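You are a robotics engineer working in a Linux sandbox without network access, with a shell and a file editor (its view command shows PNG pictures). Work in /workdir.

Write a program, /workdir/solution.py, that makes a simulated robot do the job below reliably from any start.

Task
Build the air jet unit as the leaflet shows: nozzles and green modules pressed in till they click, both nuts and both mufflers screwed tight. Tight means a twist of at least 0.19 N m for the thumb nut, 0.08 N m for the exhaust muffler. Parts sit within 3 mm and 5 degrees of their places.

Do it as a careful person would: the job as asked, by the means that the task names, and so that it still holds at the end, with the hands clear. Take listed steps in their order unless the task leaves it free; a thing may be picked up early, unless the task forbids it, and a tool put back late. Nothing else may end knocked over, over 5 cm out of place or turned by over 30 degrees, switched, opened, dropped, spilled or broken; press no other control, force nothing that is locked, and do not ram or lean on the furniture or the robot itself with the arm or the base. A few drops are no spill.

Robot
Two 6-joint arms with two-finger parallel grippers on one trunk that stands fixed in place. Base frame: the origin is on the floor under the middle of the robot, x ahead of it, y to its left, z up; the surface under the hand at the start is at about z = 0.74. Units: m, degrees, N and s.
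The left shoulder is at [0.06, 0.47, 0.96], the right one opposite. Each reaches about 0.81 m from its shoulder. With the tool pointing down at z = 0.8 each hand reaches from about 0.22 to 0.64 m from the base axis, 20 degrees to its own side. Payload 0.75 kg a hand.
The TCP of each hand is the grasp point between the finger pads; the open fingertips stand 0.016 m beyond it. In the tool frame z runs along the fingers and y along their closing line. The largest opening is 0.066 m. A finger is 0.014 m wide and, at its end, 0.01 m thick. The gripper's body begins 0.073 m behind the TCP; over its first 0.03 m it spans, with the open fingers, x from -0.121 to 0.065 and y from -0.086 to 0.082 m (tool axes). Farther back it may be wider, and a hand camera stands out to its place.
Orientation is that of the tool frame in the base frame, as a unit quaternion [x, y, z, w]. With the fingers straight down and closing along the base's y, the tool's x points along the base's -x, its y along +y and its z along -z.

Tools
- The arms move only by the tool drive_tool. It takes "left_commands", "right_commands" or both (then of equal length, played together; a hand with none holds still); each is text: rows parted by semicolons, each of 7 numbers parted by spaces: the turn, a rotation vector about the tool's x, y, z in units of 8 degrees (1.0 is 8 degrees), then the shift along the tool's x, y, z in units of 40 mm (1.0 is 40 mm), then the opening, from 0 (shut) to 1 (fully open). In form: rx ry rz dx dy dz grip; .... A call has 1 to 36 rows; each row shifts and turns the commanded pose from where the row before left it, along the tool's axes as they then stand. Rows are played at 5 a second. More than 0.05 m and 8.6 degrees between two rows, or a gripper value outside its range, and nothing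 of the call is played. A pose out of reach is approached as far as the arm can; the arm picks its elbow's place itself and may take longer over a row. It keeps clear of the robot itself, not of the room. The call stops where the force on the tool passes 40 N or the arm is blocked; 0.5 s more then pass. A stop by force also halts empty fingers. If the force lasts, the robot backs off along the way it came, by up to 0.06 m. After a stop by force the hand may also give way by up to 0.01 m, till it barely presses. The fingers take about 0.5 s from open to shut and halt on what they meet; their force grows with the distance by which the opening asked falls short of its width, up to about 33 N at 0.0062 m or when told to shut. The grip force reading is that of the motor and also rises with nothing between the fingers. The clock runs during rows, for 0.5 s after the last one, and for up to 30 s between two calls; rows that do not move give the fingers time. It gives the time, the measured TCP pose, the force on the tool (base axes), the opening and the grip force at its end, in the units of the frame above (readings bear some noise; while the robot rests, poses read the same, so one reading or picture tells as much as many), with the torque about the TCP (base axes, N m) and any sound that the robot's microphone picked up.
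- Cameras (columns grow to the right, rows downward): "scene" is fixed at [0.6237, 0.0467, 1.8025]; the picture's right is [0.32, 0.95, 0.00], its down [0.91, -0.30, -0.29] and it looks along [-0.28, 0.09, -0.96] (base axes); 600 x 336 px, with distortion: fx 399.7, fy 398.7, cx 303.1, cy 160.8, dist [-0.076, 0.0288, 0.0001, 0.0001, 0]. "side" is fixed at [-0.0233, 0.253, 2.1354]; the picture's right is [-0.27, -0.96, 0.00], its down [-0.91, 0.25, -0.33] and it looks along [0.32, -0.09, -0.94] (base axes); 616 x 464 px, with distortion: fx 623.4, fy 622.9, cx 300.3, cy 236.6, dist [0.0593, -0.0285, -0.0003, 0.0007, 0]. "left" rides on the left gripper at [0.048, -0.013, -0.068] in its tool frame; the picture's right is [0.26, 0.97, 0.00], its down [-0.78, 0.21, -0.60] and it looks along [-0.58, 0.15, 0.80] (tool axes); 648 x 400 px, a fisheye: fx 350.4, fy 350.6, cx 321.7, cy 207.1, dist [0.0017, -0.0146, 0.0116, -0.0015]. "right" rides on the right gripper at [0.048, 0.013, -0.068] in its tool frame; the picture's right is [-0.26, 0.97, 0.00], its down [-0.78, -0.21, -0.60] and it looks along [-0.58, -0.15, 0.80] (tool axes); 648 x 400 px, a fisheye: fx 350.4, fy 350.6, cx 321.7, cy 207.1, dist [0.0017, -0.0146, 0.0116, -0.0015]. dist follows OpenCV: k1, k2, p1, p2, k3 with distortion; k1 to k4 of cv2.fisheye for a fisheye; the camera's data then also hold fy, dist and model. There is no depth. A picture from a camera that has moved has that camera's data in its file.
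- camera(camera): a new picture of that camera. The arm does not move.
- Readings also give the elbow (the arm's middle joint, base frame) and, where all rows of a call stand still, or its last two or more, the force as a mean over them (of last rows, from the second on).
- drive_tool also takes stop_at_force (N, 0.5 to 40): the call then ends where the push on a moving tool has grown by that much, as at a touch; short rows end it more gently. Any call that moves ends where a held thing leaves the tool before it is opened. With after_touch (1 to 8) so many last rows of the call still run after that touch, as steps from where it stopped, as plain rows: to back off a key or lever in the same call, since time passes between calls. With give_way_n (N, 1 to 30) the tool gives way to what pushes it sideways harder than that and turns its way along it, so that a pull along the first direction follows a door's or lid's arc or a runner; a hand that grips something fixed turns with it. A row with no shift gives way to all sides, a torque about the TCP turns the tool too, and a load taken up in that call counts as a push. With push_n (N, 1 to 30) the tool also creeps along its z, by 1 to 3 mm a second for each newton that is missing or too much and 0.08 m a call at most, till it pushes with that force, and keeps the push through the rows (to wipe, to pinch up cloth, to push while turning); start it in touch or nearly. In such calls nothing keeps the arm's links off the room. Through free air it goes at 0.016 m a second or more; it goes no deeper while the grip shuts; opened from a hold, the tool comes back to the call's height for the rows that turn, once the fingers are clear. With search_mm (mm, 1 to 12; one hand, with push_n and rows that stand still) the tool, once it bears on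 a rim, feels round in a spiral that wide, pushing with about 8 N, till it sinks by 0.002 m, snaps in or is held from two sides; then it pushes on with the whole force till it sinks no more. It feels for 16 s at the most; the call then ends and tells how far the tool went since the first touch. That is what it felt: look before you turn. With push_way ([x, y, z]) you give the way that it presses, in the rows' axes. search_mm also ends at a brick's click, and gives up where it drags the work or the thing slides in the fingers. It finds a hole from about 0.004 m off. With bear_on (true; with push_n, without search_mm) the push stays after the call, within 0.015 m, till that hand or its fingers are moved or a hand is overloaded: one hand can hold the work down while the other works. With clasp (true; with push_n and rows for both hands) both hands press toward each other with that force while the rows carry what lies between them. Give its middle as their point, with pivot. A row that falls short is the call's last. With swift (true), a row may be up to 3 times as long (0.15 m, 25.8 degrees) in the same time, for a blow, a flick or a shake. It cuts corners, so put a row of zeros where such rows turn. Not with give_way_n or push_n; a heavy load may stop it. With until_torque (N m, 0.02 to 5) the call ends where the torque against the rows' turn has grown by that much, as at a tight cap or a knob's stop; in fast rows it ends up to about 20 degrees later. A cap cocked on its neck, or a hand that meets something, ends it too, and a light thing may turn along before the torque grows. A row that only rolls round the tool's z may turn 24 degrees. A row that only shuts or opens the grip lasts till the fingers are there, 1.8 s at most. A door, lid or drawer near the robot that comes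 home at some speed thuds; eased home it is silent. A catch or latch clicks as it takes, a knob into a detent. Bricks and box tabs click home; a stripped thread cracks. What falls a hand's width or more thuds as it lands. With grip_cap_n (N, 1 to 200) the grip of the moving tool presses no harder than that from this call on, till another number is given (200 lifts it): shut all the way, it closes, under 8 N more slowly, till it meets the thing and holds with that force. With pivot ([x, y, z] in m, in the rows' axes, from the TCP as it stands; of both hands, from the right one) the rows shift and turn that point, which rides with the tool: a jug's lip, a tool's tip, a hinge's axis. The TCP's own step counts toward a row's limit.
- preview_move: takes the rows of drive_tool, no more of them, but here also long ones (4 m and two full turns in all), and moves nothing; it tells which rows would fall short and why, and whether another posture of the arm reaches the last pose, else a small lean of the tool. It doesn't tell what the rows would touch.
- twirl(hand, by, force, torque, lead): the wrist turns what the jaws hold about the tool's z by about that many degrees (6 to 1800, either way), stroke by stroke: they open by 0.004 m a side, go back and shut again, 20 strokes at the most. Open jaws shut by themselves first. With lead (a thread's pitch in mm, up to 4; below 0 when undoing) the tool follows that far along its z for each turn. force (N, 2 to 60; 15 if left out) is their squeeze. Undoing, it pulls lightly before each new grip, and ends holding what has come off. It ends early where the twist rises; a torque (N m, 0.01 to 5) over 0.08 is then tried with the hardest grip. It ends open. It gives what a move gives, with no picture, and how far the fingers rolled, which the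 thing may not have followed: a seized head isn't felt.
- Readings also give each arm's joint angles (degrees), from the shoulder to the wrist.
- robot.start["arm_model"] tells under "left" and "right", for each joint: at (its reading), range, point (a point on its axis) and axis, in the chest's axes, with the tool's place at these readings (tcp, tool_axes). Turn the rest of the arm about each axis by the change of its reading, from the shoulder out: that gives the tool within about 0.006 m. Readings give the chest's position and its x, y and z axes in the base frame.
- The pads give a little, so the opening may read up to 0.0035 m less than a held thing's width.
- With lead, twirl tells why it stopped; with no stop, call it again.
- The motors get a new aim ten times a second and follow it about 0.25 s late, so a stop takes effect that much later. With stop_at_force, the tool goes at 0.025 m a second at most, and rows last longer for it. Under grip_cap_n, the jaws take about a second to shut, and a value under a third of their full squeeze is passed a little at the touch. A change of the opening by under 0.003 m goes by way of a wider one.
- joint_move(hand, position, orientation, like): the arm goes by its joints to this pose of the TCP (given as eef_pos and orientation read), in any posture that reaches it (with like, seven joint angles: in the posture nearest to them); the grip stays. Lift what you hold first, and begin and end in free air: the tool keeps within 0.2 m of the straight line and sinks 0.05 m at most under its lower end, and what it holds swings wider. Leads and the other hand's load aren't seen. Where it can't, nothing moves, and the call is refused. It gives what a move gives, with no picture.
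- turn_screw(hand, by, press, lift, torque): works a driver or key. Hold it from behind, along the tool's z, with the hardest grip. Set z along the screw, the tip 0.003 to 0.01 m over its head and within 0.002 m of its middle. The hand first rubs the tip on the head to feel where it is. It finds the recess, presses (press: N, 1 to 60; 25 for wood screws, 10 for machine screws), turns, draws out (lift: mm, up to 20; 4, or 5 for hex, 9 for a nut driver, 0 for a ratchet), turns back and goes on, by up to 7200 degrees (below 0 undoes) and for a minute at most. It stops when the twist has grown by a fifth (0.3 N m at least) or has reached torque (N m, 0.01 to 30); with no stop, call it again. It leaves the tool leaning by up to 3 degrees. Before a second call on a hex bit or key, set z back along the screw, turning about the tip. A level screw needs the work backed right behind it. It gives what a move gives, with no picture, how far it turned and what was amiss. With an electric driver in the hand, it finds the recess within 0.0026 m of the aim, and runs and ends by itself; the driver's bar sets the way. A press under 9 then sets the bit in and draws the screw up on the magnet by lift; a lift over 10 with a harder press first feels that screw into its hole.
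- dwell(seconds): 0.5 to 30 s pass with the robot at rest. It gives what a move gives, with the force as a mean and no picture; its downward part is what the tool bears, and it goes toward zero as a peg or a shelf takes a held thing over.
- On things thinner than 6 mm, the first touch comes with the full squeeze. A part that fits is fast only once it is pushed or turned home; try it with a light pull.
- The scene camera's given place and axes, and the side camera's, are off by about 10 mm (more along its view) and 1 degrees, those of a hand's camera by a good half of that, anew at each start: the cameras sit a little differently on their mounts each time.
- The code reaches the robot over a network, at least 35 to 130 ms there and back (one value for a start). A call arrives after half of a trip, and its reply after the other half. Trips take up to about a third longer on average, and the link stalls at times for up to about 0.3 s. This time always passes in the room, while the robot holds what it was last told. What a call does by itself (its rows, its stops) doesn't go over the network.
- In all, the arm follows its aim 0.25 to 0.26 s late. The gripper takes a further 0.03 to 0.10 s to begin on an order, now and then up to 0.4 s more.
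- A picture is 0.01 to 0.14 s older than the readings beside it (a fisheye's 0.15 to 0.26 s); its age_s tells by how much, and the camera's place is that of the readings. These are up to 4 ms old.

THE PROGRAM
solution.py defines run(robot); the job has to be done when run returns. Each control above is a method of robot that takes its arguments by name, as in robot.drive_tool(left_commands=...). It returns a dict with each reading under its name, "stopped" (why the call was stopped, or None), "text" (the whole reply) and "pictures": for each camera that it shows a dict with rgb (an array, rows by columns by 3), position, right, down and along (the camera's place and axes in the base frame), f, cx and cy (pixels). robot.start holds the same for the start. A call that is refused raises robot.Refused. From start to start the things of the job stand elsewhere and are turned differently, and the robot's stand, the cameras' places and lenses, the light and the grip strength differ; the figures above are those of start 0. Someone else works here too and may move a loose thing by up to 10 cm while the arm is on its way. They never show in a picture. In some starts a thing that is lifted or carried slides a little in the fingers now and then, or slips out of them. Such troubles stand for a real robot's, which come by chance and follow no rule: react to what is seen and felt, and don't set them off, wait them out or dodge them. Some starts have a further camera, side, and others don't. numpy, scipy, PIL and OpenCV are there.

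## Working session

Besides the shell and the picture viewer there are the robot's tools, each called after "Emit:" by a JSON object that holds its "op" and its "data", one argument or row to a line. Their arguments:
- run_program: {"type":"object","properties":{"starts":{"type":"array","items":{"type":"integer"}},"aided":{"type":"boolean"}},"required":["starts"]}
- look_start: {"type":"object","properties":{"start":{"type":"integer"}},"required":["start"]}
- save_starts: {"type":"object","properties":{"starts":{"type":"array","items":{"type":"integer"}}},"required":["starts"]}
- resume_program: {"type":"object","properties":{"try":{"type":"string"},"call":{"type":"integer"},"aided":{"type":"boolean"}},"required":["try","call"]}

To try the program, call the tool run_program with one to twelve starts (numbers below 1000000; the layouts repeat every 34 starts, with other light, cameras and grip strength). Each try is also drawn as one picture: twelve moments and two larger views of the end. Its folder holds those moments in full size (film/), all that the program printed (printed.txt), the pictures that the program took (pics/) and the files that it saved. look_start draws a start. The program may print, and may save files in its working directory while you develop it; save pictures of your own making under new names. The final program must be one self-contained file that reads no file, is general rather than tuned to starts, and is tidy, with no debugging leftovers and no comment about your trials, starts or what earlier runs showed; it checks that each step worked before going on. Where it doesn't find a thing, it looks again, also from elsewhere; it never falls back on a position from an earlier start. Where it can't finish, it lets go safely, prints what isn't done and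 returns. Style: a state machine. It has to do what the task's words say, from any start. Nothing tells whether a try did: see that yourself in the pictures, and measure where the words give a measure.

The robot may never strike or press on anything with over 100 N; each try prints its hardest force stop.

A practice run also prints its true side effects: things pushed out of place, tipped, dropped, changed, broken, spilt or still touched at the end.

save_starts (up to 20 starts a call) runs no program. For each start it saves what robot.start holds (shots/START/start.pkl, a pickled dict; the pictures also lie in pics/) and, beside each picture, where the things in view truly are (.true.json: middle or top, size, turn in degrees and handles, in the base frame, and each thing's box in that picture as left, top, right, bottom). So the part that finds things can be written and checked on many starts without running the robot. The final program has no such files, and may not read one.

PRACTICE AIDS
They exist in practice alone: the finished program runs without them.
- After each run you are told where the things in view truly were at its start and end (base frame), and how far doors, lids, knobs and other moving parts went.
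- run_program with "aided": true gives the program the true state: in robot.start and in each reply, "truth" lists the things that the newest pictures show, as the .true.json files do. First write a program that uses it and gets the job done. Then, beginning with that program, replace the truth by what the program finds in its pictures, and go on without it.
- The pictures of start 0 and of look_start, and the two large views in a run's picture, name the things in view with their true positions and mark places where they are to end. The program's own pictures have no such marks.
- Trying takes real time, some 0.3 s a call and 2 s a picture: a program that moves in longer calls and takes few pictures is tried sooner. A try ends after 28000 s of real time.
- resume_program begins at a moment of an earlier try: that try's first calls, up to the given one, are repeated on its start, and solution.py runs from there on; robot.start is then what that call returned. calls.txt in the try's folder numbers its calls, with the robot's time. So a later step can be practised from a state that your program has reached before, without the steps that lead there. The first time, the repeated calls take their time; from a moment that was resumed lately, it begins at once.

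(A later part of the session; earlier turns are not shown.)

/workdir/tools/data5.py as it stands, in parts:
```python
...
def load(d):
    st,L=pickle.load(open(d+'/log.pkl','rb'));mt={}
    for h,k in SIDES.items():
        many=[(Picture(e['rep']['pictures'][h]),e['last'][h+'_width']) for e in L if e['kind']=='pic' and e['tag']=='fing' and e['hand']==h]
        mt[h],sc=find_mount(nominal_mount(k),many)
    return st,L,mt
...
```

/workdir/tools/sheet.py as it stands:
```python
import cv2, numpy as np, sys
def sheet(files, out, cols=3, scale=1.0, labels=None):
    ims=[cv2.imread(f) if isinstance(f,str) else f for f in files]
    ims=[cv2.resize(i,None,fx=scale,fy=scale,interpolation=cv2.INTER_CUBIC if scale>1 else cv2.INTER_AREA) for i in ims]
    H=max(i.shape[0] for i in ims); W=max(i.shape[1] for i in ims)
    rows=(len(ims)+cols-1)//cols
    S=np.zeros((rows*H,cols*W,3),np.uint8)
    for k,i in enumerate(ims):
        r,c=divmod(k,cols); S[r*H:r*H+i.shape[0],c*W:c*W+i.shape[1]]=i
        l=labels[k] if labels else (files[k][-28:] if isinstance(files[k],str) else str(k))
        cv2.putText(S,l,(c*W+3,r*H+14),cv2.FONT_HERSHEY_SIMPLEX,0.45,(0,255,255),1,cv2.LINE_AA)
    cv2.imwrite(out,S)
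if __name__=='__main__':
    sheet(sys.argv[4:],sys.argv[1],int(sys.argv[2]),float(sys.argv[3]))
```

```bash
cd /workdir && cat src/l_job.py
```

```text
from k_bench import *


# ------------------------------------------------------------------ the job

Task = namedtuple("Task", "action kind seat")
MOST_SETBACKS = 8
SQUEEZE = {NUT.name: 200, MUFFLER.name: 24}


def leaflet():
    """The leaflet's steps. The nuts go down loosely, then tight by turns, so that the bar stays level."""
    tasks = []
    for kind in (NOZZLE, VALVE, BAR, NUT, MODULE, MUFFLER):
        seats = [seat for other, seat in UNIT_SEATS if other is kind]
        tasks += [Task("fit", kind, seat) for seat in seats]
        if kind is NUT:
            tasks += [Task("run down", kind, seat) for seat in seats[:1]]
            tasks += [Task("tighten", kind, seat) for seat in seats[::-1] + seats[1:]]
        elif kind is MUFFLER:
            tasks += [Task("tighten", kind, seat) for seat in seats[::-1]]
    return tasks


class Job:
    """The state machine: each state does one step, checks it, and returns the next state."""

    def __init__(self, robot):
        self.robot, self.bench, self.tasks = robot, Bench(robot), leaflet()
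        self.unit = Thing(self.bench.belief, MANIFOLD, [])
        self.tray = Thing(self.bench.belief, TRAY, [Part(kind, at) for kind, at in TRAY_SEATS])
        self.ready, self.setbacks, self.why = False, 0, None
        self.arm = self.bench.arms[0]
        self.thing = self.part = self.grasp = self.twin = self.place = self.lost = None

    def run(self):
        state = self.survey
        while state:
            log("STATE", state.__name__, "call", self.robot.n, "t", self.robot.t, *([self.task.action, self.task.kind.name] if self.tasks else []))  # DEV
            try:
                state = state()
            except (Setback, self.robot.Refused) as why:
                say("SETBACK call", self.robot.n, state.__name__, why)  # DEV
                self.why, self.setbacks = str(why), self.setbacks + 1
                if state == self.give_up:
                    break
                state = self.recover if self.setbacks <= MOST_SETBACKS else self.give_up

    @property
    def task(self):
        return self.tasks[0]

    def task_done(self):
        self.tasks.pop(0)
        self.setbacks = 0
        return self.choose

    def route(self, but=None):
        kind, at = self.task.kind, self.unit.at()
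        ledges = [at @ ledge for ledge in UNIT_LEDGES] if kind.name not in (VALVE.name, BAR.name) else []
        return Route(self.bench.arms, self.bench.room(but), kind, at @ self.task.seat, np.array(self.bench.stands() + ledges))

    def spare_parts(self, kind):
        return [(thing, part) for thing in self.bench.things for part in thing.parts if part.kind is kind and not part.seated]

    def seated_part(self, seat):
        return next(part for part in self.unit.parts if part.seated and norm((part.at - seat)[:2, 3]) < 4 * MM
                    and part.kind is self.task.kind)

    def height(self):
        """How far, in mm, the held part is above the place that it is brought to."""
        return (self.arm.load_at() - self.unit.at() @ self.place)[2, 3] / MM

    def holding_at(self, height):
        """The tool's pose that holds the part so many mm above the place that it is brought to."""
        return raised(self.unit.at() @ self.place, height) @ inv(self.arm.load.at)

    def look_at_unit(self):
        """Sees the manifold and what the hand holds in one picture."""
        picture = self.bench.look(self.arm, self.unit)
        if picture is None:
            self.lost = self.unit
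            raise Setback("the manifold is not where it was")
        if self.arm.load:
            observe_load(self.arm, picture, self.bench.bodies())
        return picture

    # -- getting to know the bench

    def survey(self):
        self.bench.things.clear()
        self.bench.look_down()
        for thing in (self.unit, self.tray):
            if not self.bench.find(thing):
                raise Setback("the %s was not found" % thing.kind.name)
        return self.calibrate

    def calibrate(self):
        if not self.bench.calibrate():
            raise Setback("the pictures of the manifold and the tray disagree")
        self.bench.register_overview()
        self.ready = True
        return self.take_stock

    def take_stock(self):
        for task in self.tasks:
            if task.action == "fit" and not any(task.kind is kind for kind, _ in TRAY_SEATS):
                self.bench.find(Thing(self.bench.belief, task.kind))
        dump(self)  # DEV
        return self.choose

    def search(self):
        thing, self.lost = self.lost, None
        if not (self.bench.find(thing, thing.at()) if thing else self.bench.find(Thing(self.bench.belief, self.task.kind))):
            raise Setback("the %s was not found" % (thing or self.task).kind.name)
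        return self.carry if self.arm.load else self.choose

    # -- taking a part

    def choose(self):
        if not self.tasks:
            return self.inspect
        if self.task.action != "fit":
            return self.screw
        spares = self.spare_parts(self.task.kind)
        if not spares:
            return self.search
        plans = []
        for thing, part in sorted(spares, key=lambda pair: norm((pair[0].at() @ pair[1].at)[:3, 3] - self.bench.arms[0].shoulder)):
            plans.append((*self.route(but=part).pick(thing.at() @ part.at), thing, part))
            if plans[-1][0] < 4:
                break
        price, self.arm, self.grasp, self.twin, self.thing, self.part = min(plans, key=lambda plan: plan[0])
        log("   pick", price, self.arm.name, "tilt", tilt_of(self.grasp.at) / DEG, "across", self.grasp.across, self.gripping()[:3, 3] / MM)  # DEV
        if price == np.inf:
            raise Setback("no hand can take a " + self.task.kind.name)
        return self.approach

    def gripping(self):
        return self.thing.at() @ self.part.at @ self.twin @ self.grasp.at

    def approach(self):
        arm, planned = self.arm, self.gripping()
        arm.set_opening(self.grasp.across + PICK_PLAY)
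        self.bench.travel(arm, raised(planned, 35))
        picture = self.bench.look(arm, self.thing)
        if picture is None:
            self.lost = self.thing
            raise Setback("the %s is not where it was" % self.thing.kind.name)
        if not self.thing.single:
            seen = observe_part(arm, picture, self.part.kind, self.thing.at() @ self.part.at,
                                self.bench.bodies(but=self.part), spread_of((0.7, 0.7, 0.2), (0.5, 0.5, 2)))
            if seen is not None:
                self.part.at = inv(self.thing.at()) @ seen
        moved = step_of(inv(planned) @ self.gripping())
        return self.choose if norm(moved[:3]) > 6 * MM or norm(moved[3:]) > 6 * DEG else self.grip

    def grip(self):
        arm, part, target = self.arm, self.part, self.gripping()
        if norm(arm.miss(target)[:2]) > 2.5 * MM:
            arm.move(raised(target, 30))
        arm.move(raised(target, 1), stride=0.012, stop_at_force=18)
        arm.settle(target, within=(1.0, 1.2, 1.5), tries=6)
        self.bench.overview_fresh = False
        if not arm.shut_on(self.grasp.across):
            if arm.width < 4 * MM and not self.thing.single and self.setbacks > 1:
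                self.thing.parts.remove(part)
            raise Setback("the fingers did not get the " + part.kind.name)
        at = inv(arm.tool()) @ self.thing.at() @ part.at @ self.twin
        at[1, 3] = inv(self.grasp.at)[1, 3]
        arm.load = Load(part.kind, at)
        self.thing.parts.remove(part)
        if self.thing.single:
            self.bench.things.remove(self.thing)
        return self.lift

    def lift(self):
        arm, start = self.arm, self.arm.tool()
        arm.move(raised(start, 4), raised(start, 8), raised(start, 12), raised(start, 16), raised(start, 45), rest=2)
        observe_load(arm, arm.shoot(), self.bench.bodies())
        return self.carry

    def carry(self):
        arm, grasp = self.arm, self.grasp
        slid = step_of(grasp.at @ arm.load.at)
        if norm(slid[:3]) > 3 * MM or norm(slid[3:]) > 5 * DEG:
            log("   slid", slid / np.repeat([MM, DEG], 3))  # DEV
            grasp = self.grasp = grasp._replace(at=inv(arm.load.at))
        price, place, final = self.route().drop(arm, grasp)
        log("   drop", price, place[:3, 3] / MM, final)  # DEV
        if price == np.inf:
            raise Setback("there is no place for the " + arm.load.kind.name)
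        self.place = inv(self.unit.at()) @ place
        return self.align if final else self.set_down

    # -- putting it down

    def lower(self, goal):
        """Lowers the held part in short stages, so that it never presses hard; False if it is held up."""
        aim = self.height()
        while aim > goal + 0.1:
            aim = max(aim - 4.5, goal)
            self.arm.go(self.holding_at(aim), stride=0.0025, free=False)
            log("   lower", aim, self.height(), self.arm.force)  # DEV
            if self.height() > aim + 2.5:
                return False
        return True

    def let_go(self, picture=True):
        arm = self.arm
        arm.open_to(self.grasp.across + DROP_PLAY + 2)
        arm.forget_aim()
        arm.move(raised(arm.tool(), 40), stride=0.012, rest=2)

    def set_down(self):
        arm, kind, on_unit = self.arm, self.task.kind, self.place[2, 3] > 0.01
        self.bench.travel(arm, self.holding_at(20))
        if on_unit:
            self.look_at_unit()
        else:
            observe_load(arm, arm.shoot(), self.bench.bodies())
        arm.move(self.holding_at(5), stride=0.005, stop_at_force=18)
        arm.settle(self.holding_at(4), arm.load.at[:3, 3], within=(2, 1.5, 3), tries=4)
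        self.lower(-2)
        if self.height() > 3.5:
            self.bench.avoided.append(Body([rod(0, 0, 0, 30, 50, None)], self.unit.at() @ self.place))
            raise Setback("something is in the way of the " + kind.name)
        at = arm.load_at()
        at = flat(*at[:2, 3], TABLE + self.place[2, 3], yaw_of(at))
        self.let_go()
        if on_unit:
            self.unit.parts.append(Part(kind, inv(self.unit.at()) @ at))
            return self.choose
        thing = Thing(self.bench.belief, kind)
        thing.put(at, 1.5, 2)
        self.bench.things.append(thing)
        if self.bench.look(arm, thing) is None:
            self.lost = thing
            raise Setback("the %s did not stay where it was put" % kind.name)
        return self.choose

    def align(self):
        arm, rim = self.arm, self.task.kind.rim
        self.bench.travel(arm, self.holding_at(rim + 12))
        self.look_at_unit()
        arm.move(self.holding_at(rim + 3), stride=0.005)
        within = (0.5, 1.2, 0.2 if self.task.kind is BAR else 1.0)
        for _ in range(4):
            arm.settle(self.holding_at(rim + 2.5), arm.load.at[:3, 3], within)
            arm.drive([STILL])
            self.look_at_unit()
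            miss = arm.miss(self.holding_at(rim + 2.5), arm.load.at[:3, 3])
            log("   aligned", miss / np.repeat([MM, DEG], 3))  # DEV
            if norm(miss[:2]) < (within[0] + 0.25) * MM and abs(miss[5]) < 1.5 * within[2] * DEG:
                break
        return self.click if self.task.kind.fastening == "click" else self.sink

    def press(self, force, search=None):
        """Pushes the held part straight down, feeling for the mouth; True if it is heard to snap in."""
        way = [float(v) for v in -self.arm.tool()[2, :3]]
        self.arm.drive([STILL] * 3, push_n=force, push_way=way, **({"search_mm": search} if search else {}))
        log("   pressed", force, self.height())  # DEV
        return any(sound in line for line in self.arm.reply["text"].splitlines() if "heard" in line for sound in ("snap", "click"))

    def click(self):
        for force in (20, 28):
            if self.press(force, 3):
                return self.release
            self.look_at_unit()
            if self.height() > self.task.kind.rim - 3:
                break
        if self.height() < 0.8:
            return self.release
        raise Setback("the %s did not click in" % self.task.kind.name)

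    def sink(self):
        kind = self.task.kind
        goal = kind.entry - 1.5 if kind.fastening == "thread" else -1
        for search in (3, 4, None):
            self.lower(goal)
            if self.height() < kind.entry + 1.5:
                break
            if search is None:
                raise Setback("the %s did not go in" % kind.name)
            self.press(7, search)
        self.look_at_unit()
        off = step_of(inv(self.unit.at() @ self.place) @ self.arm.load_at())
        log("   sunk", off / np.repeat([MM, DEG], 3))  # DEV
        if norm(off[:2]) > 2.5 * MM or self.height() > kind.entry + 2.5:
            raise Setback("the %s is beside its seat" % kind.name)
        return self.start_thread if kind.fastening == "thread" else self.release

    def start_thread(self):
        """Gives the part a first turn before it is let go."""
        arm, at = self.arm, self.unit.at() @ self.place
        room = self.bench.room()
        last = max((last for first, last in arcs(arm, room, at, self.grasp) if first == 0), default=0)
        if last:
            self.turn(min(last, 320), until_torque=0.1)
        return self.release

    def release(self):
        kind, seat = self.task.kind, self.task.seat
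        self.let_go()
        expected = seat @ spot(0, 0, kind.entry if kind.fastening == "thread" else 0)
        seen = self.see_seated(kind, expected)
        if seen is None:
            self.bench.view(self.arm, (self.unit.at() @ seat)[:3, 3], 0.125, roll=50)
            seen = self.see_seated(kind, expected)
        if seen is None:
            raise Setback("the %s is not in its seat" % kind.name)
        part = Part(kind, seen)
        self.unit.parts.append(part)
        if kind.fastening == "rest" and not self.in_place(seen, seat):
            raise Setback("the %s does not lie flat in its seat" % kind.name)
        part.at, part.seated = expected, True
        return self.task_done()

    def see_seated(self, kind, expected, but=None):
        """The pose on the manifold in which a new picture shows a part, or None."""
        picture = self.look_at_unit()
        for lift in (0, 5, 10):
            seen = observe_part(self.arm, picture, kind, self.unit.at() @ raised(expected, lift),
                                self.bench.bodies(but=but), spread_of((1, 1, 2), (2, 2, 1.5)))
            if seen is not None:
                return inv(self.unit.at()) @ seen
        return None

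    @staticmethod
    def in_place(at, seat):
        off = inv(seat) @ at
        return norm(off[:3, 3]) < 3 * MM and lean_of(off) < 5 * DEG

    # -- screwing

    def turn(self, by, **options):
        """Turns the hand clockwise about the seat's axis, by so many degrees; False if it is stopped."""
        arm, tool = self.arm, self.arm.tool()
        if tilt_of(self.grasp.at) < 4 * DEG:
            count = math.ceil(abs(by) / 24)
            options = options if by > 0 else {}
            return arm.drive([np.r_[0, 0, 0, 0, 0, by / count * DEG]] * count, **options)
        axis, count = pose((self.unit.at() @ self.task.seat)[:3, 3]), math.ceil(abs(by) / 6)
        return arm.go(*(axis @ spot(0, 0, 0, -by * (k + 1) / count) @ inv(axis) @ tool for k in range(count)), free=False)

    def stroke(self, length):
        """One clockwise stroke, slow once the twist rises: how far it went and the most twist that it met."""
        arm, kind, upright = self.arm, self.task.kind, tilt_of(self.grasp.at) < 4 * DEG
        done, most, creep = 0, 0.0, 0
        while done < length - 3 and most < kind.twist + 0.17:
            before = yaw_of(arm.tool() @ inv(self.grasp.at))
            by = min(length - done, 4 if creep else 10 if done == 0 else 360 if upright else 25)
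            free = self.turn(by, **({"until_torque": kind.twist / 2} if by > 10 else {}))
            done += by if free else max(1, (before - yaw_of(arm.tool() @ inv(self.grasp.at)) + 0.2) % (2 * math.pi) / DEG - 11)
            most = max(most, arm.twist)
            creep = 8 if not free or arm.twist > 0.15 else max(creep - 1, 0)
            log("     turn", by, done, free, "twist", arm.twist, arm.force)  # DEV
        return done, most

    def screw(self):
        kind, seat, part = self.task.kind, self.task.seat, self.seated_part(self.task.seat)
        arm, self.grasp, first, last = plan_strokes(self.bench.arms, self.bench.room(but=part), kind, self.unit.at() @ seat)
        log("   strokes", arm.name, tilt_of(self.grasp.at) / DEG, first, last)  # DEV
        self.arm, opening = arm, self.grasp.across + 10

        def start():
            return self.unit.at() @ part.at @ spot(0, 0, 0, -first) @ self.grasp.at

        arm.set_opening(opening)
        self.bench.travel(arm, raised(start(), 30))
        self.look_at_unit()
        arm.move(raised(start(), 1), stride=0.012, stop_at_force=18)
        self.look_at_unit()
        turns, firm = 0.0, 0
        while True:
            arm.settle(start(), apply(inv(self.grasp.at), (0, 0, (kind.tips + 6) * MM)), within=(0.8, 1.5, 8), tries=5)
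            if not arm.shut_on(self.grasp.across, grip_cap_n=SQUEEZE[kind.name]):
                raise Setback("the fingers did not get the " + kind.name)
            done, most = self.stroke(last - first)
            arm.set_opening(opening)
            arm.drive([STILL] * 2, grip_cap_n=200)
            turns, firm = turns + done / 360, firm + (most > kind.twist + 0.11)
            height = max((part.at - seat)[2, 3] / MM - done / 360, 0)
            part.at = raised(seat, height)
            log("   stroke", done, most, "turns", turns, "height", height)  # DEV
            if most >= kind.twist + 0.17 or firm > 1 or (self.task.action == "run down" and height < 1.6):
                break
            if turns > kind.entry + 6:
                raise Setback("the %s does not get tight" % kind.name)
            self.turn(-done)
        arm.forget_aim()
        arm.move(raised(arm.tool(), 25), stride=0.012, rest=2)
        seen = self.see_seated(kind, part.at, but=part)
        if self.task.action == "tighten":
            if seen is None or not self.in_place(seen, seat):
                raise Setback("the %s is not down in its seat" % kind.name)
            part.at = seat
        return self.task_done()

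    # -- troubles and the end

    def recover(self):
        """Frees the hand upward, and takes the job up again where it stands."""
        arm = self.arm
        if arm.load and arm.width < 4 * MM:
            arm.load = None
        if not arm.load and arm.grip < 0.1:
            arm.set_opening(max(arm.width / MM, self.grasp.across if self.grasp else 0) + 10)
            arm.drive([STILL] * 2, grip_cap_n=200)
        arm.forget_aim()
        arm.move(shifted(arm.tool(), UP * max(TRANSIT - arm.tool()[2, 3], 0)), stride=0.012)
        if not self.ready:
            return self.survey
        return self.search if self.lost else self.carry if arm.load else self.choose

    def inspect(self):
        """A last look at every seat."""
        self.arm = arm = self.bench.arms[0]
        arm.set_opening(66)
        unseen = list(self.unit.parts)
        for x, roll in ((-75, 0), (0, 0), (75, 0), (75, 90), (-75, 90), (-75, -90), (75, -90)):
            picture = self.bench.view(arm, apply(self.unit.at(), (x * MM, 0, 0)), 0.15, roll)
            if not observe(arm, picture, self.unit):
                continue
            for part in list(unseen):
                at = self.unit.at() @ part.at
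                seen = observe_part(arm, picture, part.kind, at, self.bench.bodies(but=part), spread_of(1, 1.5))
                if seen is not None and self.in_place(seen, at):
                    unseen.remove(part)
            if not unseen:
                break
        for part in unseen:
            print("Not seen in its seat at the end: a", part.kind.name)
        return self.finish

    def finish(self):
        for arm in self.bench.arms:
            self.bench.park(arm)
        return None

    def give_up(self):
        """Says what is left, puts down what the hand holds, and clears the bench."""
        print("Stopped, since %s. Not done: %s." % (self.why, ", ".join("%s %s" % (t.action, t.kind.name) for t in self.tasks)))
        arm = self.arm
        if arm.load:
            arm.go(shifted(arm.tool(), UP * (TABLE - arm.load_at()[2, 3])), stride=0.005, stop_at_force=10)
            arm.open_to(self.grasp.across + 10)
        return self.finish() if arm.go(shifted(arm.tool(), UP * 0.06), stride=0.012) else None


def run(robot):
    robot = Spy(robot)  # DEV
    robot.Refused = robot.r.Refused  # DEV
    job = Job(robot)  # DEV
    job.run()  # DEV
    return say("END calls", robot.n, "t", robot.t, "pics", COUNT[0], "left", len(job.tasks))  # DEV
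    Job(robot).run()
```

```bash
cd /workdir && cat tools/geo2.py /tmp/g1.py; ls runs; ls runs/014_start5 | head -30; ls runs/014_start5/pics | head -20
```

```text
import sys,json,re,glob,pickle; sys.path[:0]=['/workdir/src','/workdir/tools']
from k_bench import *
import _dev
from sheet import sheet
def load_pic(f):
    d=json.load(open(f[:-4]+'.json'));d['rgb']=cv2.imread(f)[...,::-1];return Picture(d)
def bary(solids,P):
    A=[];B=[];off=0
    for s in solids:
        n=len(s.corners)//2
        for i in range(n):
            j=(i+1)%n
            for a,b in((i,j),(n+i,n+j),(i,n+i)): A.append(off+a);B.append(off+b)
        off+=2*n
    V=np.vstack([s.corners for s in solids]);A=np.array(A);B=np.array(B);D=V[B]-V[A];L=(D*D).sum(1)+1e-18
    t=np.clip((P@D.T-(V[A]*D).sum(1))/L,0,1)
    d2=(P*P).sum(1)[:,None]-2*P@V[A].T+(V[A]**2).sum(1)-2*t*(P@D.T-(V[A]*D).sum(1))+t*t*L
    k=d2.argmin(1)
    return A[k],B[k],t[np.arange(len(P)),k]
def geofit(build,g,free,views,iters=6,gsig=2.0,widths=(6,5,4,3,2.5,2.5,2.5,2.5,2.5)):
    """views: pic, C (camera in body frame), shades(C), arg, sig, pivot"""
    g=dict(g);g0=dict(g);Z=np.zeros(6)
    for it in range(iters):
        cache={};H=np.eye(len(free))/gsig**2;b=-np.array([g[k]-g0[k] for k in free])/gsig**2;st=[];rms=[]
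        for v in views:
            v.setdefault('C0',v['C']);piv=v.get('pivot',np.eye(4));w=widths[it];pic=v['pic'];key=repr(v['arg'])
            if key not in cache:
                S=build(g,v['arg']);V=np.vstack([s.corners for s in S])
                cache[key]=(S,[(np.vstack([s.corners for s in build({**g,k:g[k]+.01},v['arg'])])-V)/.01 for k in free])
            S,dV=cache[key]
            o=Outline(pic,v['C'],[Body(S,np.eye(4))],v['shades'](v['C']),piv,Z)
            if len(o.points)<20: st.append(None);continue
            P=apply(piv,o.points);A,B,t=bary(S,P);off,sg,Jp=o.edges(Z,w);pix=o.pixels(Z)
            Jg=np.stack([((pic.project(apply(inv(v['C']),P+.01*(d[A]*(1-t[:,None])+d[B]*t[:,None])))-pix)*o.normals).sum(1)/.01 for d in dV],1)
            good=(np.abs(off)<1.3)&(sg>.2);pic.marks=[(pix,good)]
            W=np.clip((sg-.12)/.4,0,1)/(1+(off/(.45*w))**2)**2
            x0=step_of(inv(piv)@v['C0']@inv(v['C'])@piv);Pr=np.linalg.inv(v['sig'])
            Hp=Jp.T@(Jp*W[:,None])+Pr;bp=Jp.T@(W*off)-Pr@x0;Hpg=Jp.T@(Jg*W[:,None]);Hi=np.linalg.inv(Hp)
            H+=Jg.T@(Jg*W[:,None])-Hpg.T@Hi@Hpg;b+=Jg.T@(W*off)-Hpg.T@Hi@bp;st.append((Hi,bp,Hpg,piv))
            v['score']=good.mean();rms.append((np.sqrt((W*off**2).sum()/(W.sum()+1e-9)),good.mean(),(sg>.2).mean()))
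        d=np.linalg.solve(H,b)
        for k,x in zip(free,d): g[k]+=x
        for v,s in zip(views,st):
            if s: v['C']=inv(s[3]@nudge(s[0]@(s[1]-s[2]@d))@inv(s[3]))@v['C']
        print(it,np.round(np.mean(rms,0),3),flush=True)
    sd=np.sqrt(np.diag(np.linalg.inv(H)))
    print(', '.join(f'{k}={g[k]:.2f}({g[k]-g0[k]:+.1f})'+('?' if s>.3 else '') for k,s in zip(free,sd)))
    return g
import sys; sys.path[:0]=['/workdir/tools']
from geo2 import *
R='/workdir/runs/014_start5/'
files=sorted(f for f in glob.glob(R+'pics/*.png') if not f.split('/')[-1].startswith('000') and 'scene' not in f)
print(len(files),files[:2])
off=dict(left=np.array([0,-.46,.68,-1.11,-1.57,.74])*DEG,right=np.array([-.51,-.13,.16,1.07,-.14,4.88])*DEG)
mt=dict(left=[-0.24,-2.44,4.83,-0.42,-0.17,-0.13],right=[-4.77,0.77,2.03,0.05,-0.23,0.37])
st=pickle.load(open('/workdir/shots/5/start.pkl','rb'))
class Rb: start=st
arms={n:Arm(Rb,Belief(),n) for n in SIDES}
M=flat(.3669,.1839,TABLE,-88.9*DEG)
rel=[104,148,198,234,279,418,527,553,581,639,707,965,1009,1052,1104,1151]
L=open(R+'l2.txt').read().split('\n');views=[];W=dict(nozzle=13,valve=23.5,bar=17.3,nut=24.5,module=19,muffler=15.5)
for i,l in enumerate(L):
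    if l.startswith('STATE'): p=l.split();state,kind=p[1],p[-1]
    m=re.match(r'   pic (\d+) call (\d+) (\w+)',l)
    if m and 'obs manifold' in L[i+1] and state in('calibrate','release','screw','align','sink','set_down'):
        n,c,name=int(m[1]),int(m[2]),m[3];a=arms[name];pic=load_pic(files[n-1]);assert name in files[n-1]
        tool=forward(a.shoulder,inverse(a.shoulder,pic.given@inv(a.given_mount))+off[name]);mount=nominal_mount(a.side)@nudge(np.array(mt[name])*np.repeat([MM,DEG],3))
        held=state in('align','sink','set_down');w=W[kind] if held else 66 if state=='calibrate' else W[kind]+9.5
        sh=finger_shades(w*MM)+([box(0,0,-15,40,dict(valve=80,bar=250).get(kind,34),w+3,None)] if held else [])
        if state=='calibrate': sh+=finger_shades(.01)+finger_shades(.04)
        views.append(dict(n=n,state=state,pic=pic,C=inv(M)@tool@mount,shades=lambda C,sh=sh,mount=mount:[Body(sh,C@inv(mount))],arg=(sum(c>r for r in rel),c>900),sig=spread_of(1,.3),pivot=pose((inv(M)@tool)[:3,3]*[1,1,0]+UP*.03)))
views=[v for k,v in enumerate(views) if v['state'] not in('align','sink') or k%3==0];print(len(views))
g=dict(sy=-53,sz=30.1,sl=163.8,sw=33.9,fz=31.2,fd=14.5,cz=32.8,cd=13.7,px=116,py=-45,pz=29.3,pd=17.6,pb=10,
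 n0=33,n1=49,n2=62,nd=14,nt=6.2,nh=2.6,v0=21.5,v1=44.7,vw=23.9,ve=36,vm=0,c0=21.5,c1=53,cw=23.4,ce=-24,dy=-12.3,dz=54.5,dd=6.2,
 by=18,b0=45,b1=55,bl=236,bw=18,my=-53,m0=30.1,m1=57.3,mw=19.1,ml=27.2,mz=58,md=3.6,u0=61,u1=71,ud=25.4,uh=7.2)
def build(g,arg):
    n,tight=arg;G=type('G',(),g);X=PITCHES
    S=[box(0,0,0,22,270,150,'grey',False),box(0,G.sy,22,G.sz,G.sl,G.sw,'dark')]
    for x in X: S+=[rod(x,62,22,G.fz,G.fd,'brass'),rod(x,62,G.fz,G.cz,G.cd,'dark')]
    for s in(-1,1): S+=[rod(s*G.px,G.py,22,G.pz,G.pd,'brass'),dot(s*G.px,G.py,G.pz,G.pb,'dark'),rod(s*105,18,22,67,6,None,traced=False)]
    for x in X[:n]: S+=[rod(x,62,G.n0,G.n1,G.nd,'orange'),rod(x,62,G.n1,G.n2,G.nd,'orange',top=G.nt),dot(x,62,G.n2,G.nh,'dark')]
    for x in X[:max(n-4,0)]: S+=[box(x,(G.ve+G.vm)/2,G.v0,G.v1,G.vw,G.ve-G.vm,'blue'),box(x,(G.vm+G.ce)/2,G.c0,G.c1,G.cw,G.vm-G.ce,'dark'),dot(x,G.dy,G.dz,G.dd,'red')]
    if n>8: S+=[box(0,G.by,G.b0,G.b1,G.bl,G.bw,'red')]
    for x in(-105,105)[:max(n-9,0)]: S+=[rod(x,18,55,G.u0,14,'brass'),rod(x,18,G.u0,G.u1,G.ud,'brass'),dot(x,18,G.u1,G.uh,'dark')] if tight else [rod(x,18,55,79,28,None,traced=False)]
    for x in X[:max(n-11,0)]: S+=[box(x,G.my,G.m0,G.m1,G.mw,G.ml,'green'),dot(x,G.my,G.mz,G.md,'brass')]
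    if n>15: S+=[rod(-116,-45,30,64,19,None,traced=False)]
    return S
g=geofit(build,g,list(g),views,iters=7)
print([(v['n'],round(v['score'],2)) for v in views if v.get('score',1)<.68])
d=np.array([step_of(inv(v['pivot'])@v['C']@inv(v['C0'])@v['pivot']) for v in views])/np.repeat([MM,DEG],3);print(d.mean(0).round(2),d.std(0).round(2))
pickle.dump([(v['n'],overlay(v['pic'],None,2)) for v in views if v.get('score',1)<.8],open('/tmp/ov.pkl','wb'))
003_start0
004_start0
005_start0
005_start13
005_start7
005_start9
006_start5
007_start2
008_start2
008_start22
008_start3
008_start31
009_start2
010_start2
011_start2
011_start31
012_start2
012_start31
013_start2
013_start31
014_start5
bench.pkl
calls.txt
film
film.png
l2.txt
log.txt
o001_p.jpg
o002_p.jpg
o003_p.jpg
o004_p.jpg
o005_p.jpg
o006_p.jpg
o007_p.jpg
o008_p.jpg
o009_p.jpg
o010_p.jpg
o011_p.jpg
o012_p.jpg
o013_p.jpg
o014_p.jpg
o015_p.jpg
o016_p.jpg
o017_p.jpg
o018_p.jpg
o019_p.jpg
o020_p.jpg
o021_p.jpg
o022_p.jpg
o023_p.jpg
o024_p.jpg
000_left.json
000_left.png
000_right.json
000_right.png
000_scene.json
000_scene.png
000_side.json
000_side.png
005_scene.json
005_scene.png
007_left.json
007_left.png
011_right.json
011_right.png
015_left.json
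015_left.png
018_left.json
018_left.png
021_left.json
021_left.png
```

```bash
cd /workdir && sed -i "s|^files=sorted((\?f for f in glob.glob(R+'pics/\*.png') if not f.split('/')\[-1\].startswith('000') and 'scene' not in f)|files=sorted((f for f in glob.glob(R+'pics/*.png') if not f.split('/')[-1].startswith('000') and 'scene' not in f),key=lambda f:int(f.split('/')[-1].split('_')[0]))|" /tmp/g1.py && sed -n 4p /tmp/g1.py && cp /tmp/g1.py tools/g1.py && time python3 tools/g1.py
```

```text
files=sorted((f for f in glob.glob(R+'pics/*.png') if not f.split('/')[-1].startswith('000') and 'scene' not in f),key=lambda f:int(f.split('/')[-1].split('_')[0]))
256 ['/workdir/runs/014_start5/pics/007_left.png', '/workdir/runs/014_start5/pics/011_right.png']
68
0 [1.509 0.346 0.862]
1 [0.576 0.766 0.869]
2 [0.415 0.799 0.847]
3 [0.355 0.806 0.841]
4 [0.324 0.806 0.837]
5 [0.32  0.804 0.837]
6 [0.318 0.804 0.836]
sy=-53.05(-0.1), sz=30.23(+0.1), sl=163.99(+0.2), sw=34.02(+0.1), fz=30.95(-0.3), fd=14.64(+0.1), cz=32.78(-0.0), cd=13.77(+0.1), px=116.23(+0.2), py=-45.09(-0.1), pz=29.14(-0.2), pd=17.54(-0.1), pb=10.53(+0.5), n0=33.70(+0.7), n1=49.90(+0.9), n2=63.00(+1.0), nd=14.00(-0.0), nt=6.08(-0.1), nh=2.98(+0.4), v0=22.06(+0.6), v1=45.01(+0.3), vw=23.75(-0.1), ve=35.56(-0.4), vm=-0.48(-0.5), c0=22.31(+0.8), c1=53.88(+0.9), cw=22.85(-0.5), ce=-23.76(+0.2), dy=-12.19(+0.1), dz=55.48(+1.0), dd=6.12(-0.1), by=18.30(+0.3), b0=46.09(+1.1), b1=55.57(+0.6), bl=235.20(-0.8), bw=17.77(-0.2), my=-52.69(+0.3), m0=31.24(+1.1), m1=58.26(+1.0), mw=19.11(+0.0), ml=27.35(+0.2), mz=59.01(+1.0), md=3.77(+0.2), u0=61.07(+0.1), u1=70.95(-0.0), ud=25.22(-0.2), uh=6.77(-0.4)
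[(44, np.float64(0.62)), (74, np.float64(0.68)), (78, np.float64(0.66)), (82, np.float64(0.67)), (86, np.float64(0.67)), (90, np.float64(0.66)), (94, np.float64(0.67)), (132, np.float64(0.66)), (146, np.float64(0.58)), (150, np.float64(0.54)), (173, np.float64(0.68)), (177, np.float64(0.5)), (183, np.float64(0.65)), (238, np.float64(0.66))]
[-0.36  0.58  0.32 -0.   -0.12  0.44] [0.57 0.48 0.36 0.16 0.2  0.25]
real	7m48.300s
user	8m9.733s
sys	0m20.992s
```

```bash
cd /workdir && python3 -c "
import pickle,cv2,numpy as np
ov=dict(pickle.load(open('/tmp/ov.pkl','rb')));print(list(ov))
ims=[ov[n] for n in (74,146,150,177)]
im=np.vstack([np.hstack(ims[:2]),np.hstack(ims[2:])]);cv2.imwrite('v/ov.png',cv2.resize(im,None,fx=.75,fy=.75,interpolation=cv2.INTER_AREA))"
```

```text
[44, 70, 74, 78, 82, 86, 90, 94, 98, 103, 108, 112, 116, 120, 123, 127, 132, 140, 141, 146, 150, 158, 171, 172, 173, 174, 177, 182, 183, 230, 235, 238]
```

View /workdir/v/ov.png

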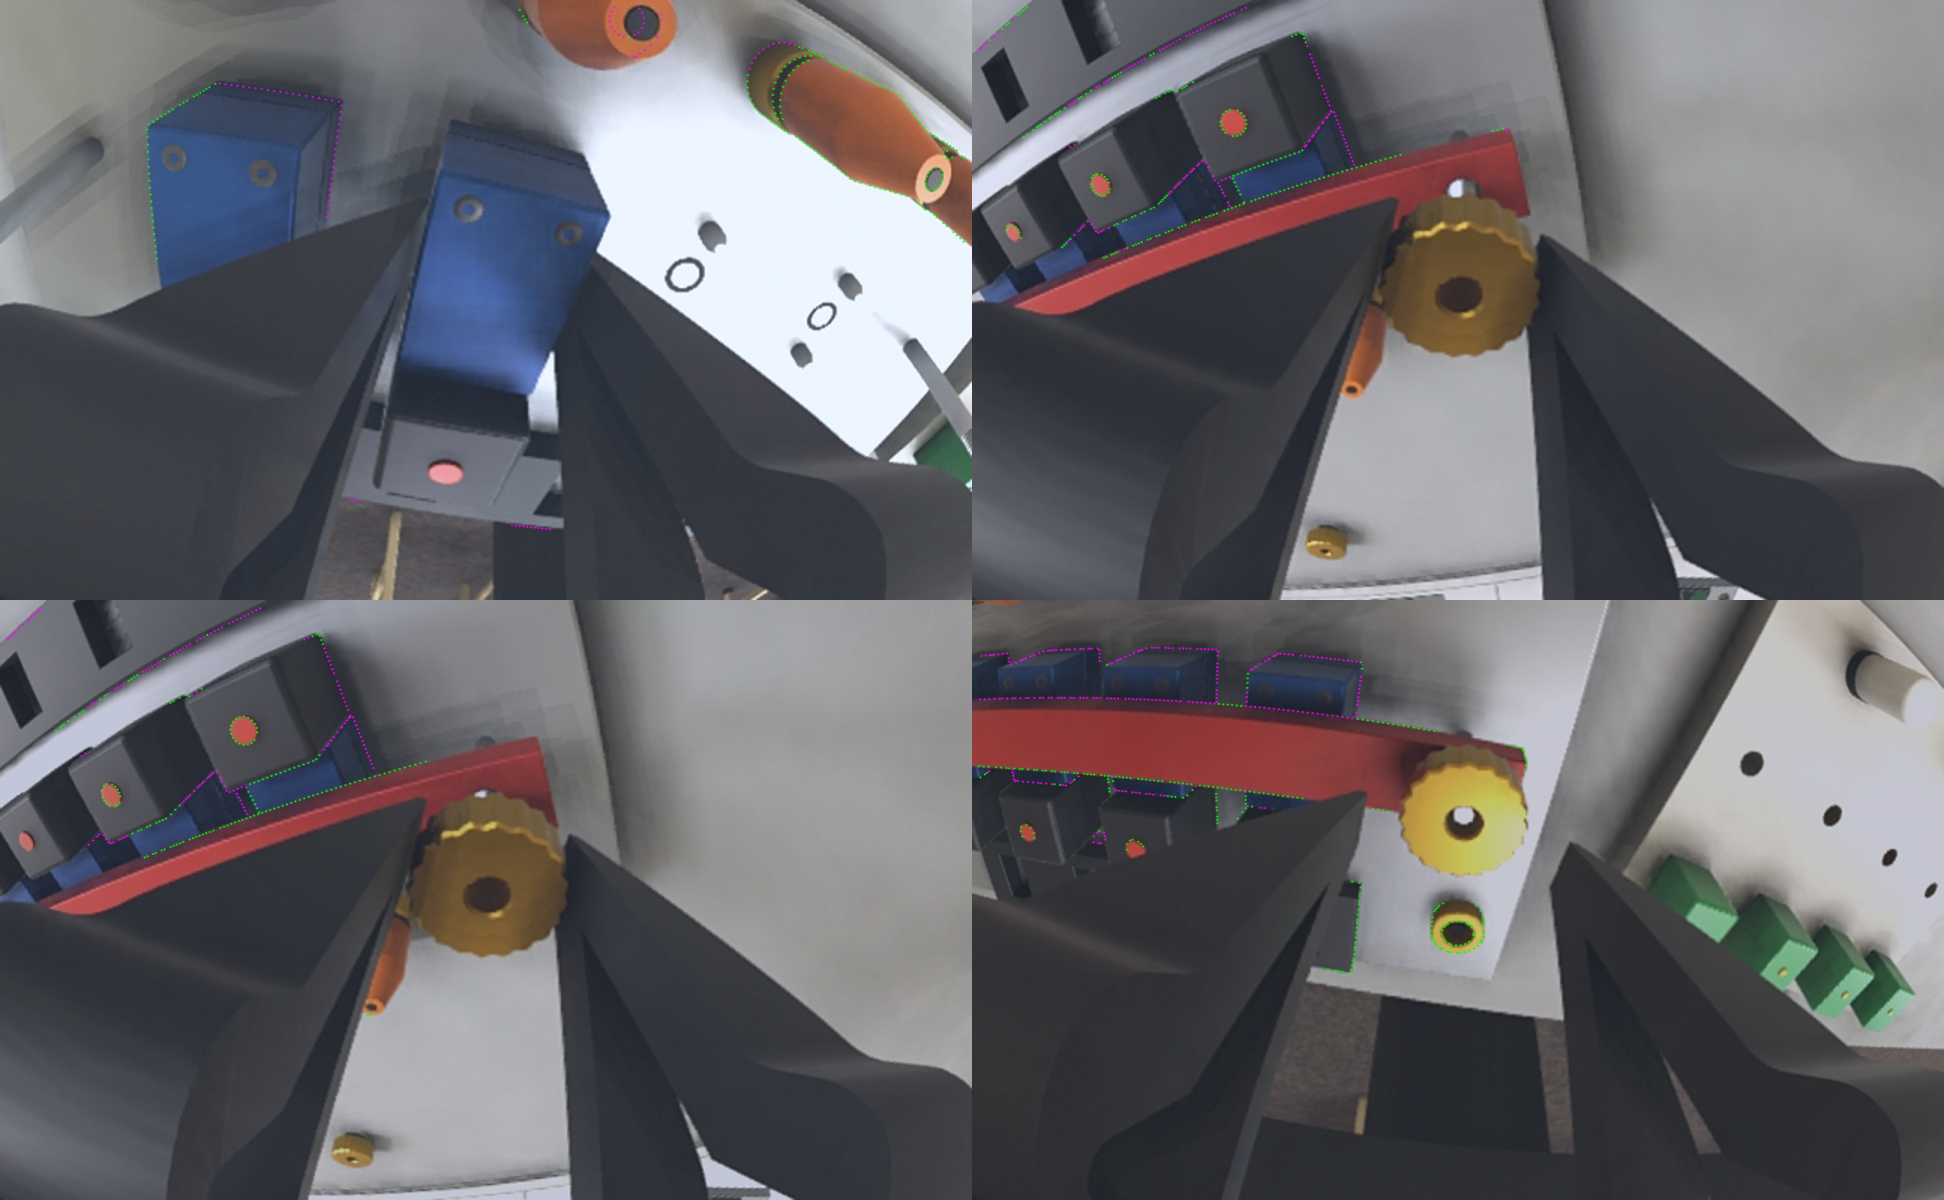

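```bash
cd /workdir && grep -n "settled\|aligned\|^STATE align\|lower\|sunk\|pressed" runs/014_start5/l2.txt | cut -c1-120 | sed -n 1,150p
```

```text
114:   settled 1 [-0.15 -0.23 -0.27] [0.55 0.07 0.02]
121:STATE align call 58 t 159.7 fit nozzle
125:   unsettled [-0.61 -1.26 -1.31] [-0.4   0.15  0.29]
129:   aligned [-1.01 -1.32 -1.12 -0.45  0.02  0.32]
130:   settled 4 [0.23 0.18 0.04] [-0.19 -0.09 -0.04]
134:   aligned [-0.62  1.95  0.16  0.52 -0.03  0.04]
135:   unsettled [-1.98 -0.02  0.13] [-0.09  0.51  0.21]
139:   aligned [-2.43 -0.3   0.06 -0.24  0.46  0.2 ]
140:   settled 10 [0.06 0.42 0.39] [-0.14 -0.05 -0.02]
144:   aligned [-0.41  0.42  0.32  0.05 -0.    0.05]
148:   pressed 20 -0.38
160:   settled 2 [ 0.45 -0.79  0.01] [ 0.14 -0.46 -0.13]
167:STATE align call 115 t 224.6 fit nozzle
171:   settled 7 [-0.49 -0.07  1.02] [ 0.21  0.   -0.06]
175:   aligned [ 0.21 -1.44  0.14 -0.78 -0.6   0.03]
176:   unsettled [0.64 0.89 0.05] [-0.31 -0.61 -0.16]
180:   aligned [ 1.46  0.12 -2.24 -0.27 -0.61  0.12]
181:   settled 6 [ 0.08  0.41 -0.47] [-0.2   0.17  0.13]
185:   aligned [ 0.1   0.45 -1.81  0.1  -0.09  0.09]
189:   pressed 20 2.77
201:   settled 0 [-0.15  0.66 -0.53] [-0.28  0.02  0.24]
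211:   settled 1 [ 1.68 -1.04 -0.21] [-0.08 -0.3  -0.5 ]
212:   lower -0.29 0.6 [-1.3  0.6  5. ]
213:   lower -2 0.59 [-2.5 -3.3  3.7]
222:   unsettled [1.48 0.62 1.04] [0.05 0.01 0.12]
230:STATE align call 181 t 317.4 fit nozzle
234:   settled 2 [0.16 0.07 1.02] [ 0.36 -0.04  0.15]
251:STATE align call 191 t 331.6 fit nozzle
255:   settled 1 [-0.28 -0.38  0.29] [0.   0.08 0.27]
259:   aligned [-0.26 -0.69 -0.11 -0.    0.31  0.3 ]
263:   pressed 20 1.98
275:   settled 1 [-0.23  0.15  0.64] [-0.03 -0.4  -0.15]
285:   settled 0 [-1.65  0.82 -1.06] [ 0.23  0.25 -0.13]
286:   lower 0.56 1.06 [0.7 0.5 1.3]
287:   lower -2 0.88 [-1.9 -3.3  5.1]
296:   settled 1 [-0.04  0.84 -0.95] [0.26 0.35 0.17]
303:STATE align call 225 t 394.6 fit nozzle
307:   settled 3 [-0.08 -0.01  1.02] [ 0.23  0.11 -0.02]
311:   aligned [ 0.04 -0.32  0.89  0.41  0.17  0.03]
315:   pressed 20 -0.32
326:   settled 3 [-0.92  0.12 -0.65] [0.   0.02 0.21]
333:STATE align call 247 t 427.5 fit valve
337:   settled 2 [-0.18 -0.46 -0.74] [-0.45  0.16  0.01]
341:   aligned [-0.87 -0.55 -0.17 -0.38  0.14  0.15]
342:   unsettled [-0.79  0.02  0.78] [-0.48  0.22 -0.15]
346:   aligned [-1.35 -0.41  1.44 -0.43  0.11 -0.06]
347:   settled 8 [0.06 0.37 0.02] [-0.02  0.11  0.29]
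351:   aligned [-0.44  0.34  0.6  -0.01  0.05  0.4 ]
353:   lower 3.4 3.41 [1.2 0.  0.1]
354:   lower -1 0.18 [-3.6  0.9  3.1]
358:   sunk [-0.11 -0.21 -0.16 -0.23 -0.2  -0.1 ]
369:   settled 1 [ 0.94 -0.26 -0.31] [ 0.05  0.14 -0.06]
376:STATE align call 290 t 477.9 fit valve
387:   settled 5 [-0.04 -0.24  0.09] [-0.22  0.23  0.24]
398:   aligned [ 0.16 -0.59  0.48 -0.3  -0.04  0.24]
400:   lower 3.52 3.41 [0.6 0.9 1. ]
401:   lower -0.98 0.46 [-0.4  0.7  5.8]
415:STATE align call 306 t 507.1 fit valve
426:   settled 1 [ 0.28  0.33 -0.85] [0.09 0.18 0.11]
437:   aligned [-0.05 -0.15 -0.61 -0.22  0.26  0.19]
439:   lower 4.61 5.46 [-2.2  1.4  1.1]
440:   lower 0.11 1.36 [-1.7  1.2  1. ]
441:   lower -1 0.59 [-0.9  2.2  5. ]
455:STATE align call 319 t 534.3 fit valve
466:   settled 1 [ 0.06  0.4  -0.32] [-0.18  0.05  0.17]
477:   aligned [-0.12  0.07 -0.38 -0.32  0.13  0.13]
479:   lower 4.38 5.43 [1.  0.4 1.4]
480:   lower -0.12 0.83 [-1.8  3.   1.8]
481:   lower -1 0.73 [-2.6  3.6  3.5]
495:STATE align call 332 t 562.1 fit valve
506:   unsettled [-0.29  0.6   0.29] [ 0.1   0.17 -0.16]
517:   aligned [-0.54  0.47  0.52 -0.15  1.47 -0.47]
519:   lower 3.48 6.53 [-4.2  3.8  5.1]
521:   pressed 7 0.25
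522:   lower -1 0.29 [-3.6  4.4  4.9]
536:STATE align call 354 t 602.3 fit valve
547:   settled 7 [ 0.16 -0.33 -0.39] [-0.17  0.12  0.15]
558:   aligned [ 0.07 -0.68 -0.03 -0.28 -0.03  0.26]
560:   lower 4.03 5.08 [0.1 0.7 1. ]
561:   lower -0.47 0.64 [-1.5  2.9  0.5]
562:   lower -1 0.31 [0.7 1.7 8.7]
576:STATE align call 373 t 635.0 fit valve
587:   settled 7 [-0.24  0.39  0.27] [-0.07 -0.15 -0.18]
598:   aligned [-0.11  0.07  0.46 -0.06  0.4  -0.28]
600:   lower 3.54 6.93 [-3.4  2.4  4.3]
602:   pressed 7 0.44
603:   lower -1 0.47 [-4.8  2.6  4.5]
618:STATE align call 392 t 670.2 fit valve
629:   settled 5 [-0.17  0.26  0.01] [-0.27 -0.01  0.08]
640:   aligned [ 0.31  0.42  0.47  0.06 -0.89  0.05]
642:   lower 3.53 5.47 [ 1.4 -0.7 -0.3]
643:   lower -0.97 0.13 [-0.7  1.2  5.6]
657:STATE align call 408 t 697.8 fit valve
668:   settled 1 [-0.02  0.32 -0.2 ] [-0.44  0.35 -0.17]
679:   aligned [ 0.31 -0.05 -0.03  0.02 -0.66 -0.27]
681:   lower 4.03 3.22 [0.8 0.2 0.3]
682:   lower -0.47 -0.17 [ 0.8  0.8 10.5]
683:   lower -1 -0.07 [ 3.  -1.8 -1.8]
694:   sunk [-0.03 -0.51 -0.49 -0.88 -0.47 -0.24]
705:   settled 1 [ 0.67  0.31 -0.32] [-0.37 -0.28 -0.24]
712:STATE align call 429 t 730.9 fit valve
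716:   settled 3 [-0.18 -0.17  0.26] [-0.01 -0.03  0.13]
729:STATE align call 440 t 749.3 fit valve
733:   settled 5 [0.05 0.1  0.36] [-0.05 -0.05  0.06]
746:STATE align call 453 t 768.5 fit valve
750:   settled 2 [-0.1  -0.23 -0.24] [-0.05  0.17  0.1 ]
763:STATE align call 463 t 783.6 fit valve
767:   settled 0 [-0.07  0.06  0.53] [-0.03 -0.06 -0.11]
771:   aligned [-0.24 -0.61  1.65  0.18 -0.08 -0.18]
773:   lower 2.35 2.25 [-2.4  1.8  1. ]
774:   lower -1 -0.23 [ 0.2 -1.2  4.3]
787:STATE align call 474 t 800.0 fit valve
791:   settled 3 [ 0.45 -0.03 -0.66] [-0.53 -0.26  0.1 ]
795:   aligned [-0.13  0.34 -0.58 -0.22 -0.28 -0.07]
797:   lower 4.58 5.25 [-0.8  0.6  1.3]
798:   lower 0.08 0.09 [-0.9  1.3  4.7]
799:   lower -1 0.04 [-4.2  3.9  1.6]
812:STATE align call 489 t 820.6 fit valve
816:   settled 2 [-0.28 -0.17 -1.05] [-0.19  0.02 -0.03]
820:   aligned [-1.59 -0.   -0.66 -0.05  0.18 -0.22]
821:   settled 5 [-0.35 -0.01 -1.03] [-0.13 -0.05 -0.31]
825:   aligned [-0.77 -0.1  -0.81 -0.14 -0.12 -0.27]
826:   settled 5 [-0.37  0.04 -0.46] [-0.14 -0.06  0.06]
830:   aligned [-0.7   0.24 -0.32  0.12 -0.15 -0.13]
832:   lower 4.32 3.67 [0.1 0.8 0.7]
833:   lower -0.18 0.32 [0.  0.7 0.5]
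834:   lower -1 -0.14 [-3.1  4.   1.9]
847:STATE align call 517 t 850.8 fit valve
851:   settled 2 [0.15 0.03 0.72] [-0.2   0.02  0.29]
855:   aligned [ 0.13 -0.19  0.95 -0.01 -0.09  0.2 ]
857:   lower 3.05 4.26 [ 0.  -0.8  0.1]
858:   lower -1 -0.09 [-1.9  2.8  2.3]
862:   sunk [-0.15  0.2  -0.21 -0.1  -0.03  0.17]
873:   settled 1 [0.58 0.52 0.04] [0.06 0.12 0.1 ]
880:STATE align call 538 t 881.0 fit valve
884:   settled 3 [-0.31  0.36  0.24] [ 0.19  0.04 -0.08]
888:   aligned [-0.83  0.14  0.63  0.38 -0.01 -0.2 ]
889:   settled 2 [-0.21  0.17  0.49] [ 0.31 -0.17  0.27]
893:   aligned [-0.49 -0.06  0.6   0.3  -0.21  0.1 ]
895:   lower 3.4 5.91 [-0.6  0.3  4. ]
897:   pressed 7 -1.0
901:   sunk [-0.1   0.78 -1.04 -0.33 -0.63  0.35]
912:   settled 5 [-0.39 -0.47 -0.73] [-0.08  0.09  0.12]
919:STATE align call 567 t 924.0 fit bar
923:   settled 2 [ 0.   -0.14  0.35] [ 0.02 -0.13 -0.04]
927:   aligned [ 0.01  0.38  0.49  0.07 -0.13  0.14]
929:   lower 19.51 21.1 [-2.7  0.7  6.3]
930:   lower 15.01 14.49 [ 0.2  0.3 -0.1]
931:   lower 10.51 10.79 [-0.1 -0.9  0.3]
932:   lower 6.01 6.72 [ 0.5 -0.2  0.6]
```

```bash
cd /workdir && sed -n 75,110p runs/014_start5/calls.txt | cut -c1-260
```

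```text
75 178.2 s drive_tool
76 179.0 s drive_tool
77 179.8 s drive_tool
78 180.7 s drive_tool
79 180.8 s camera
80 181.8 s drive_tool
81 182.6 s drive_tool
82 183.4 s drive_tool
83 184.3 s drive_tool
84 185.1 s drive_tool
85 186.0 s drive_tool
86 186.8 s drive_tool
87 187.6 s drive_tool
88 188.4 s drive_tool
89 189.3 s drive_tool
90 190.1 s drive_tool
91 190.2 s camera
92 191.2 s drive_tool
93 192.0 s drive_tool
94 192.8 s drive_tool
95 193.8 s drive_tool
96 194.6 s drive_tool
97 195.4 s drive_tool
98 196.3 s drive_tool
99 197.1 s drive_tool
100 197.9 s drive_tool
101 198.7 s drive_tool
102 199.6 s drive_tool
103 199.7 s camera
104 209.6 s drive_tool
105 211.0 s drive_tool
106 213.1 s drive_tool
107 213.2 s camera
108 217.4 s drive_tool
109 217.5 s camera
110 219.7 s drive_tool
```

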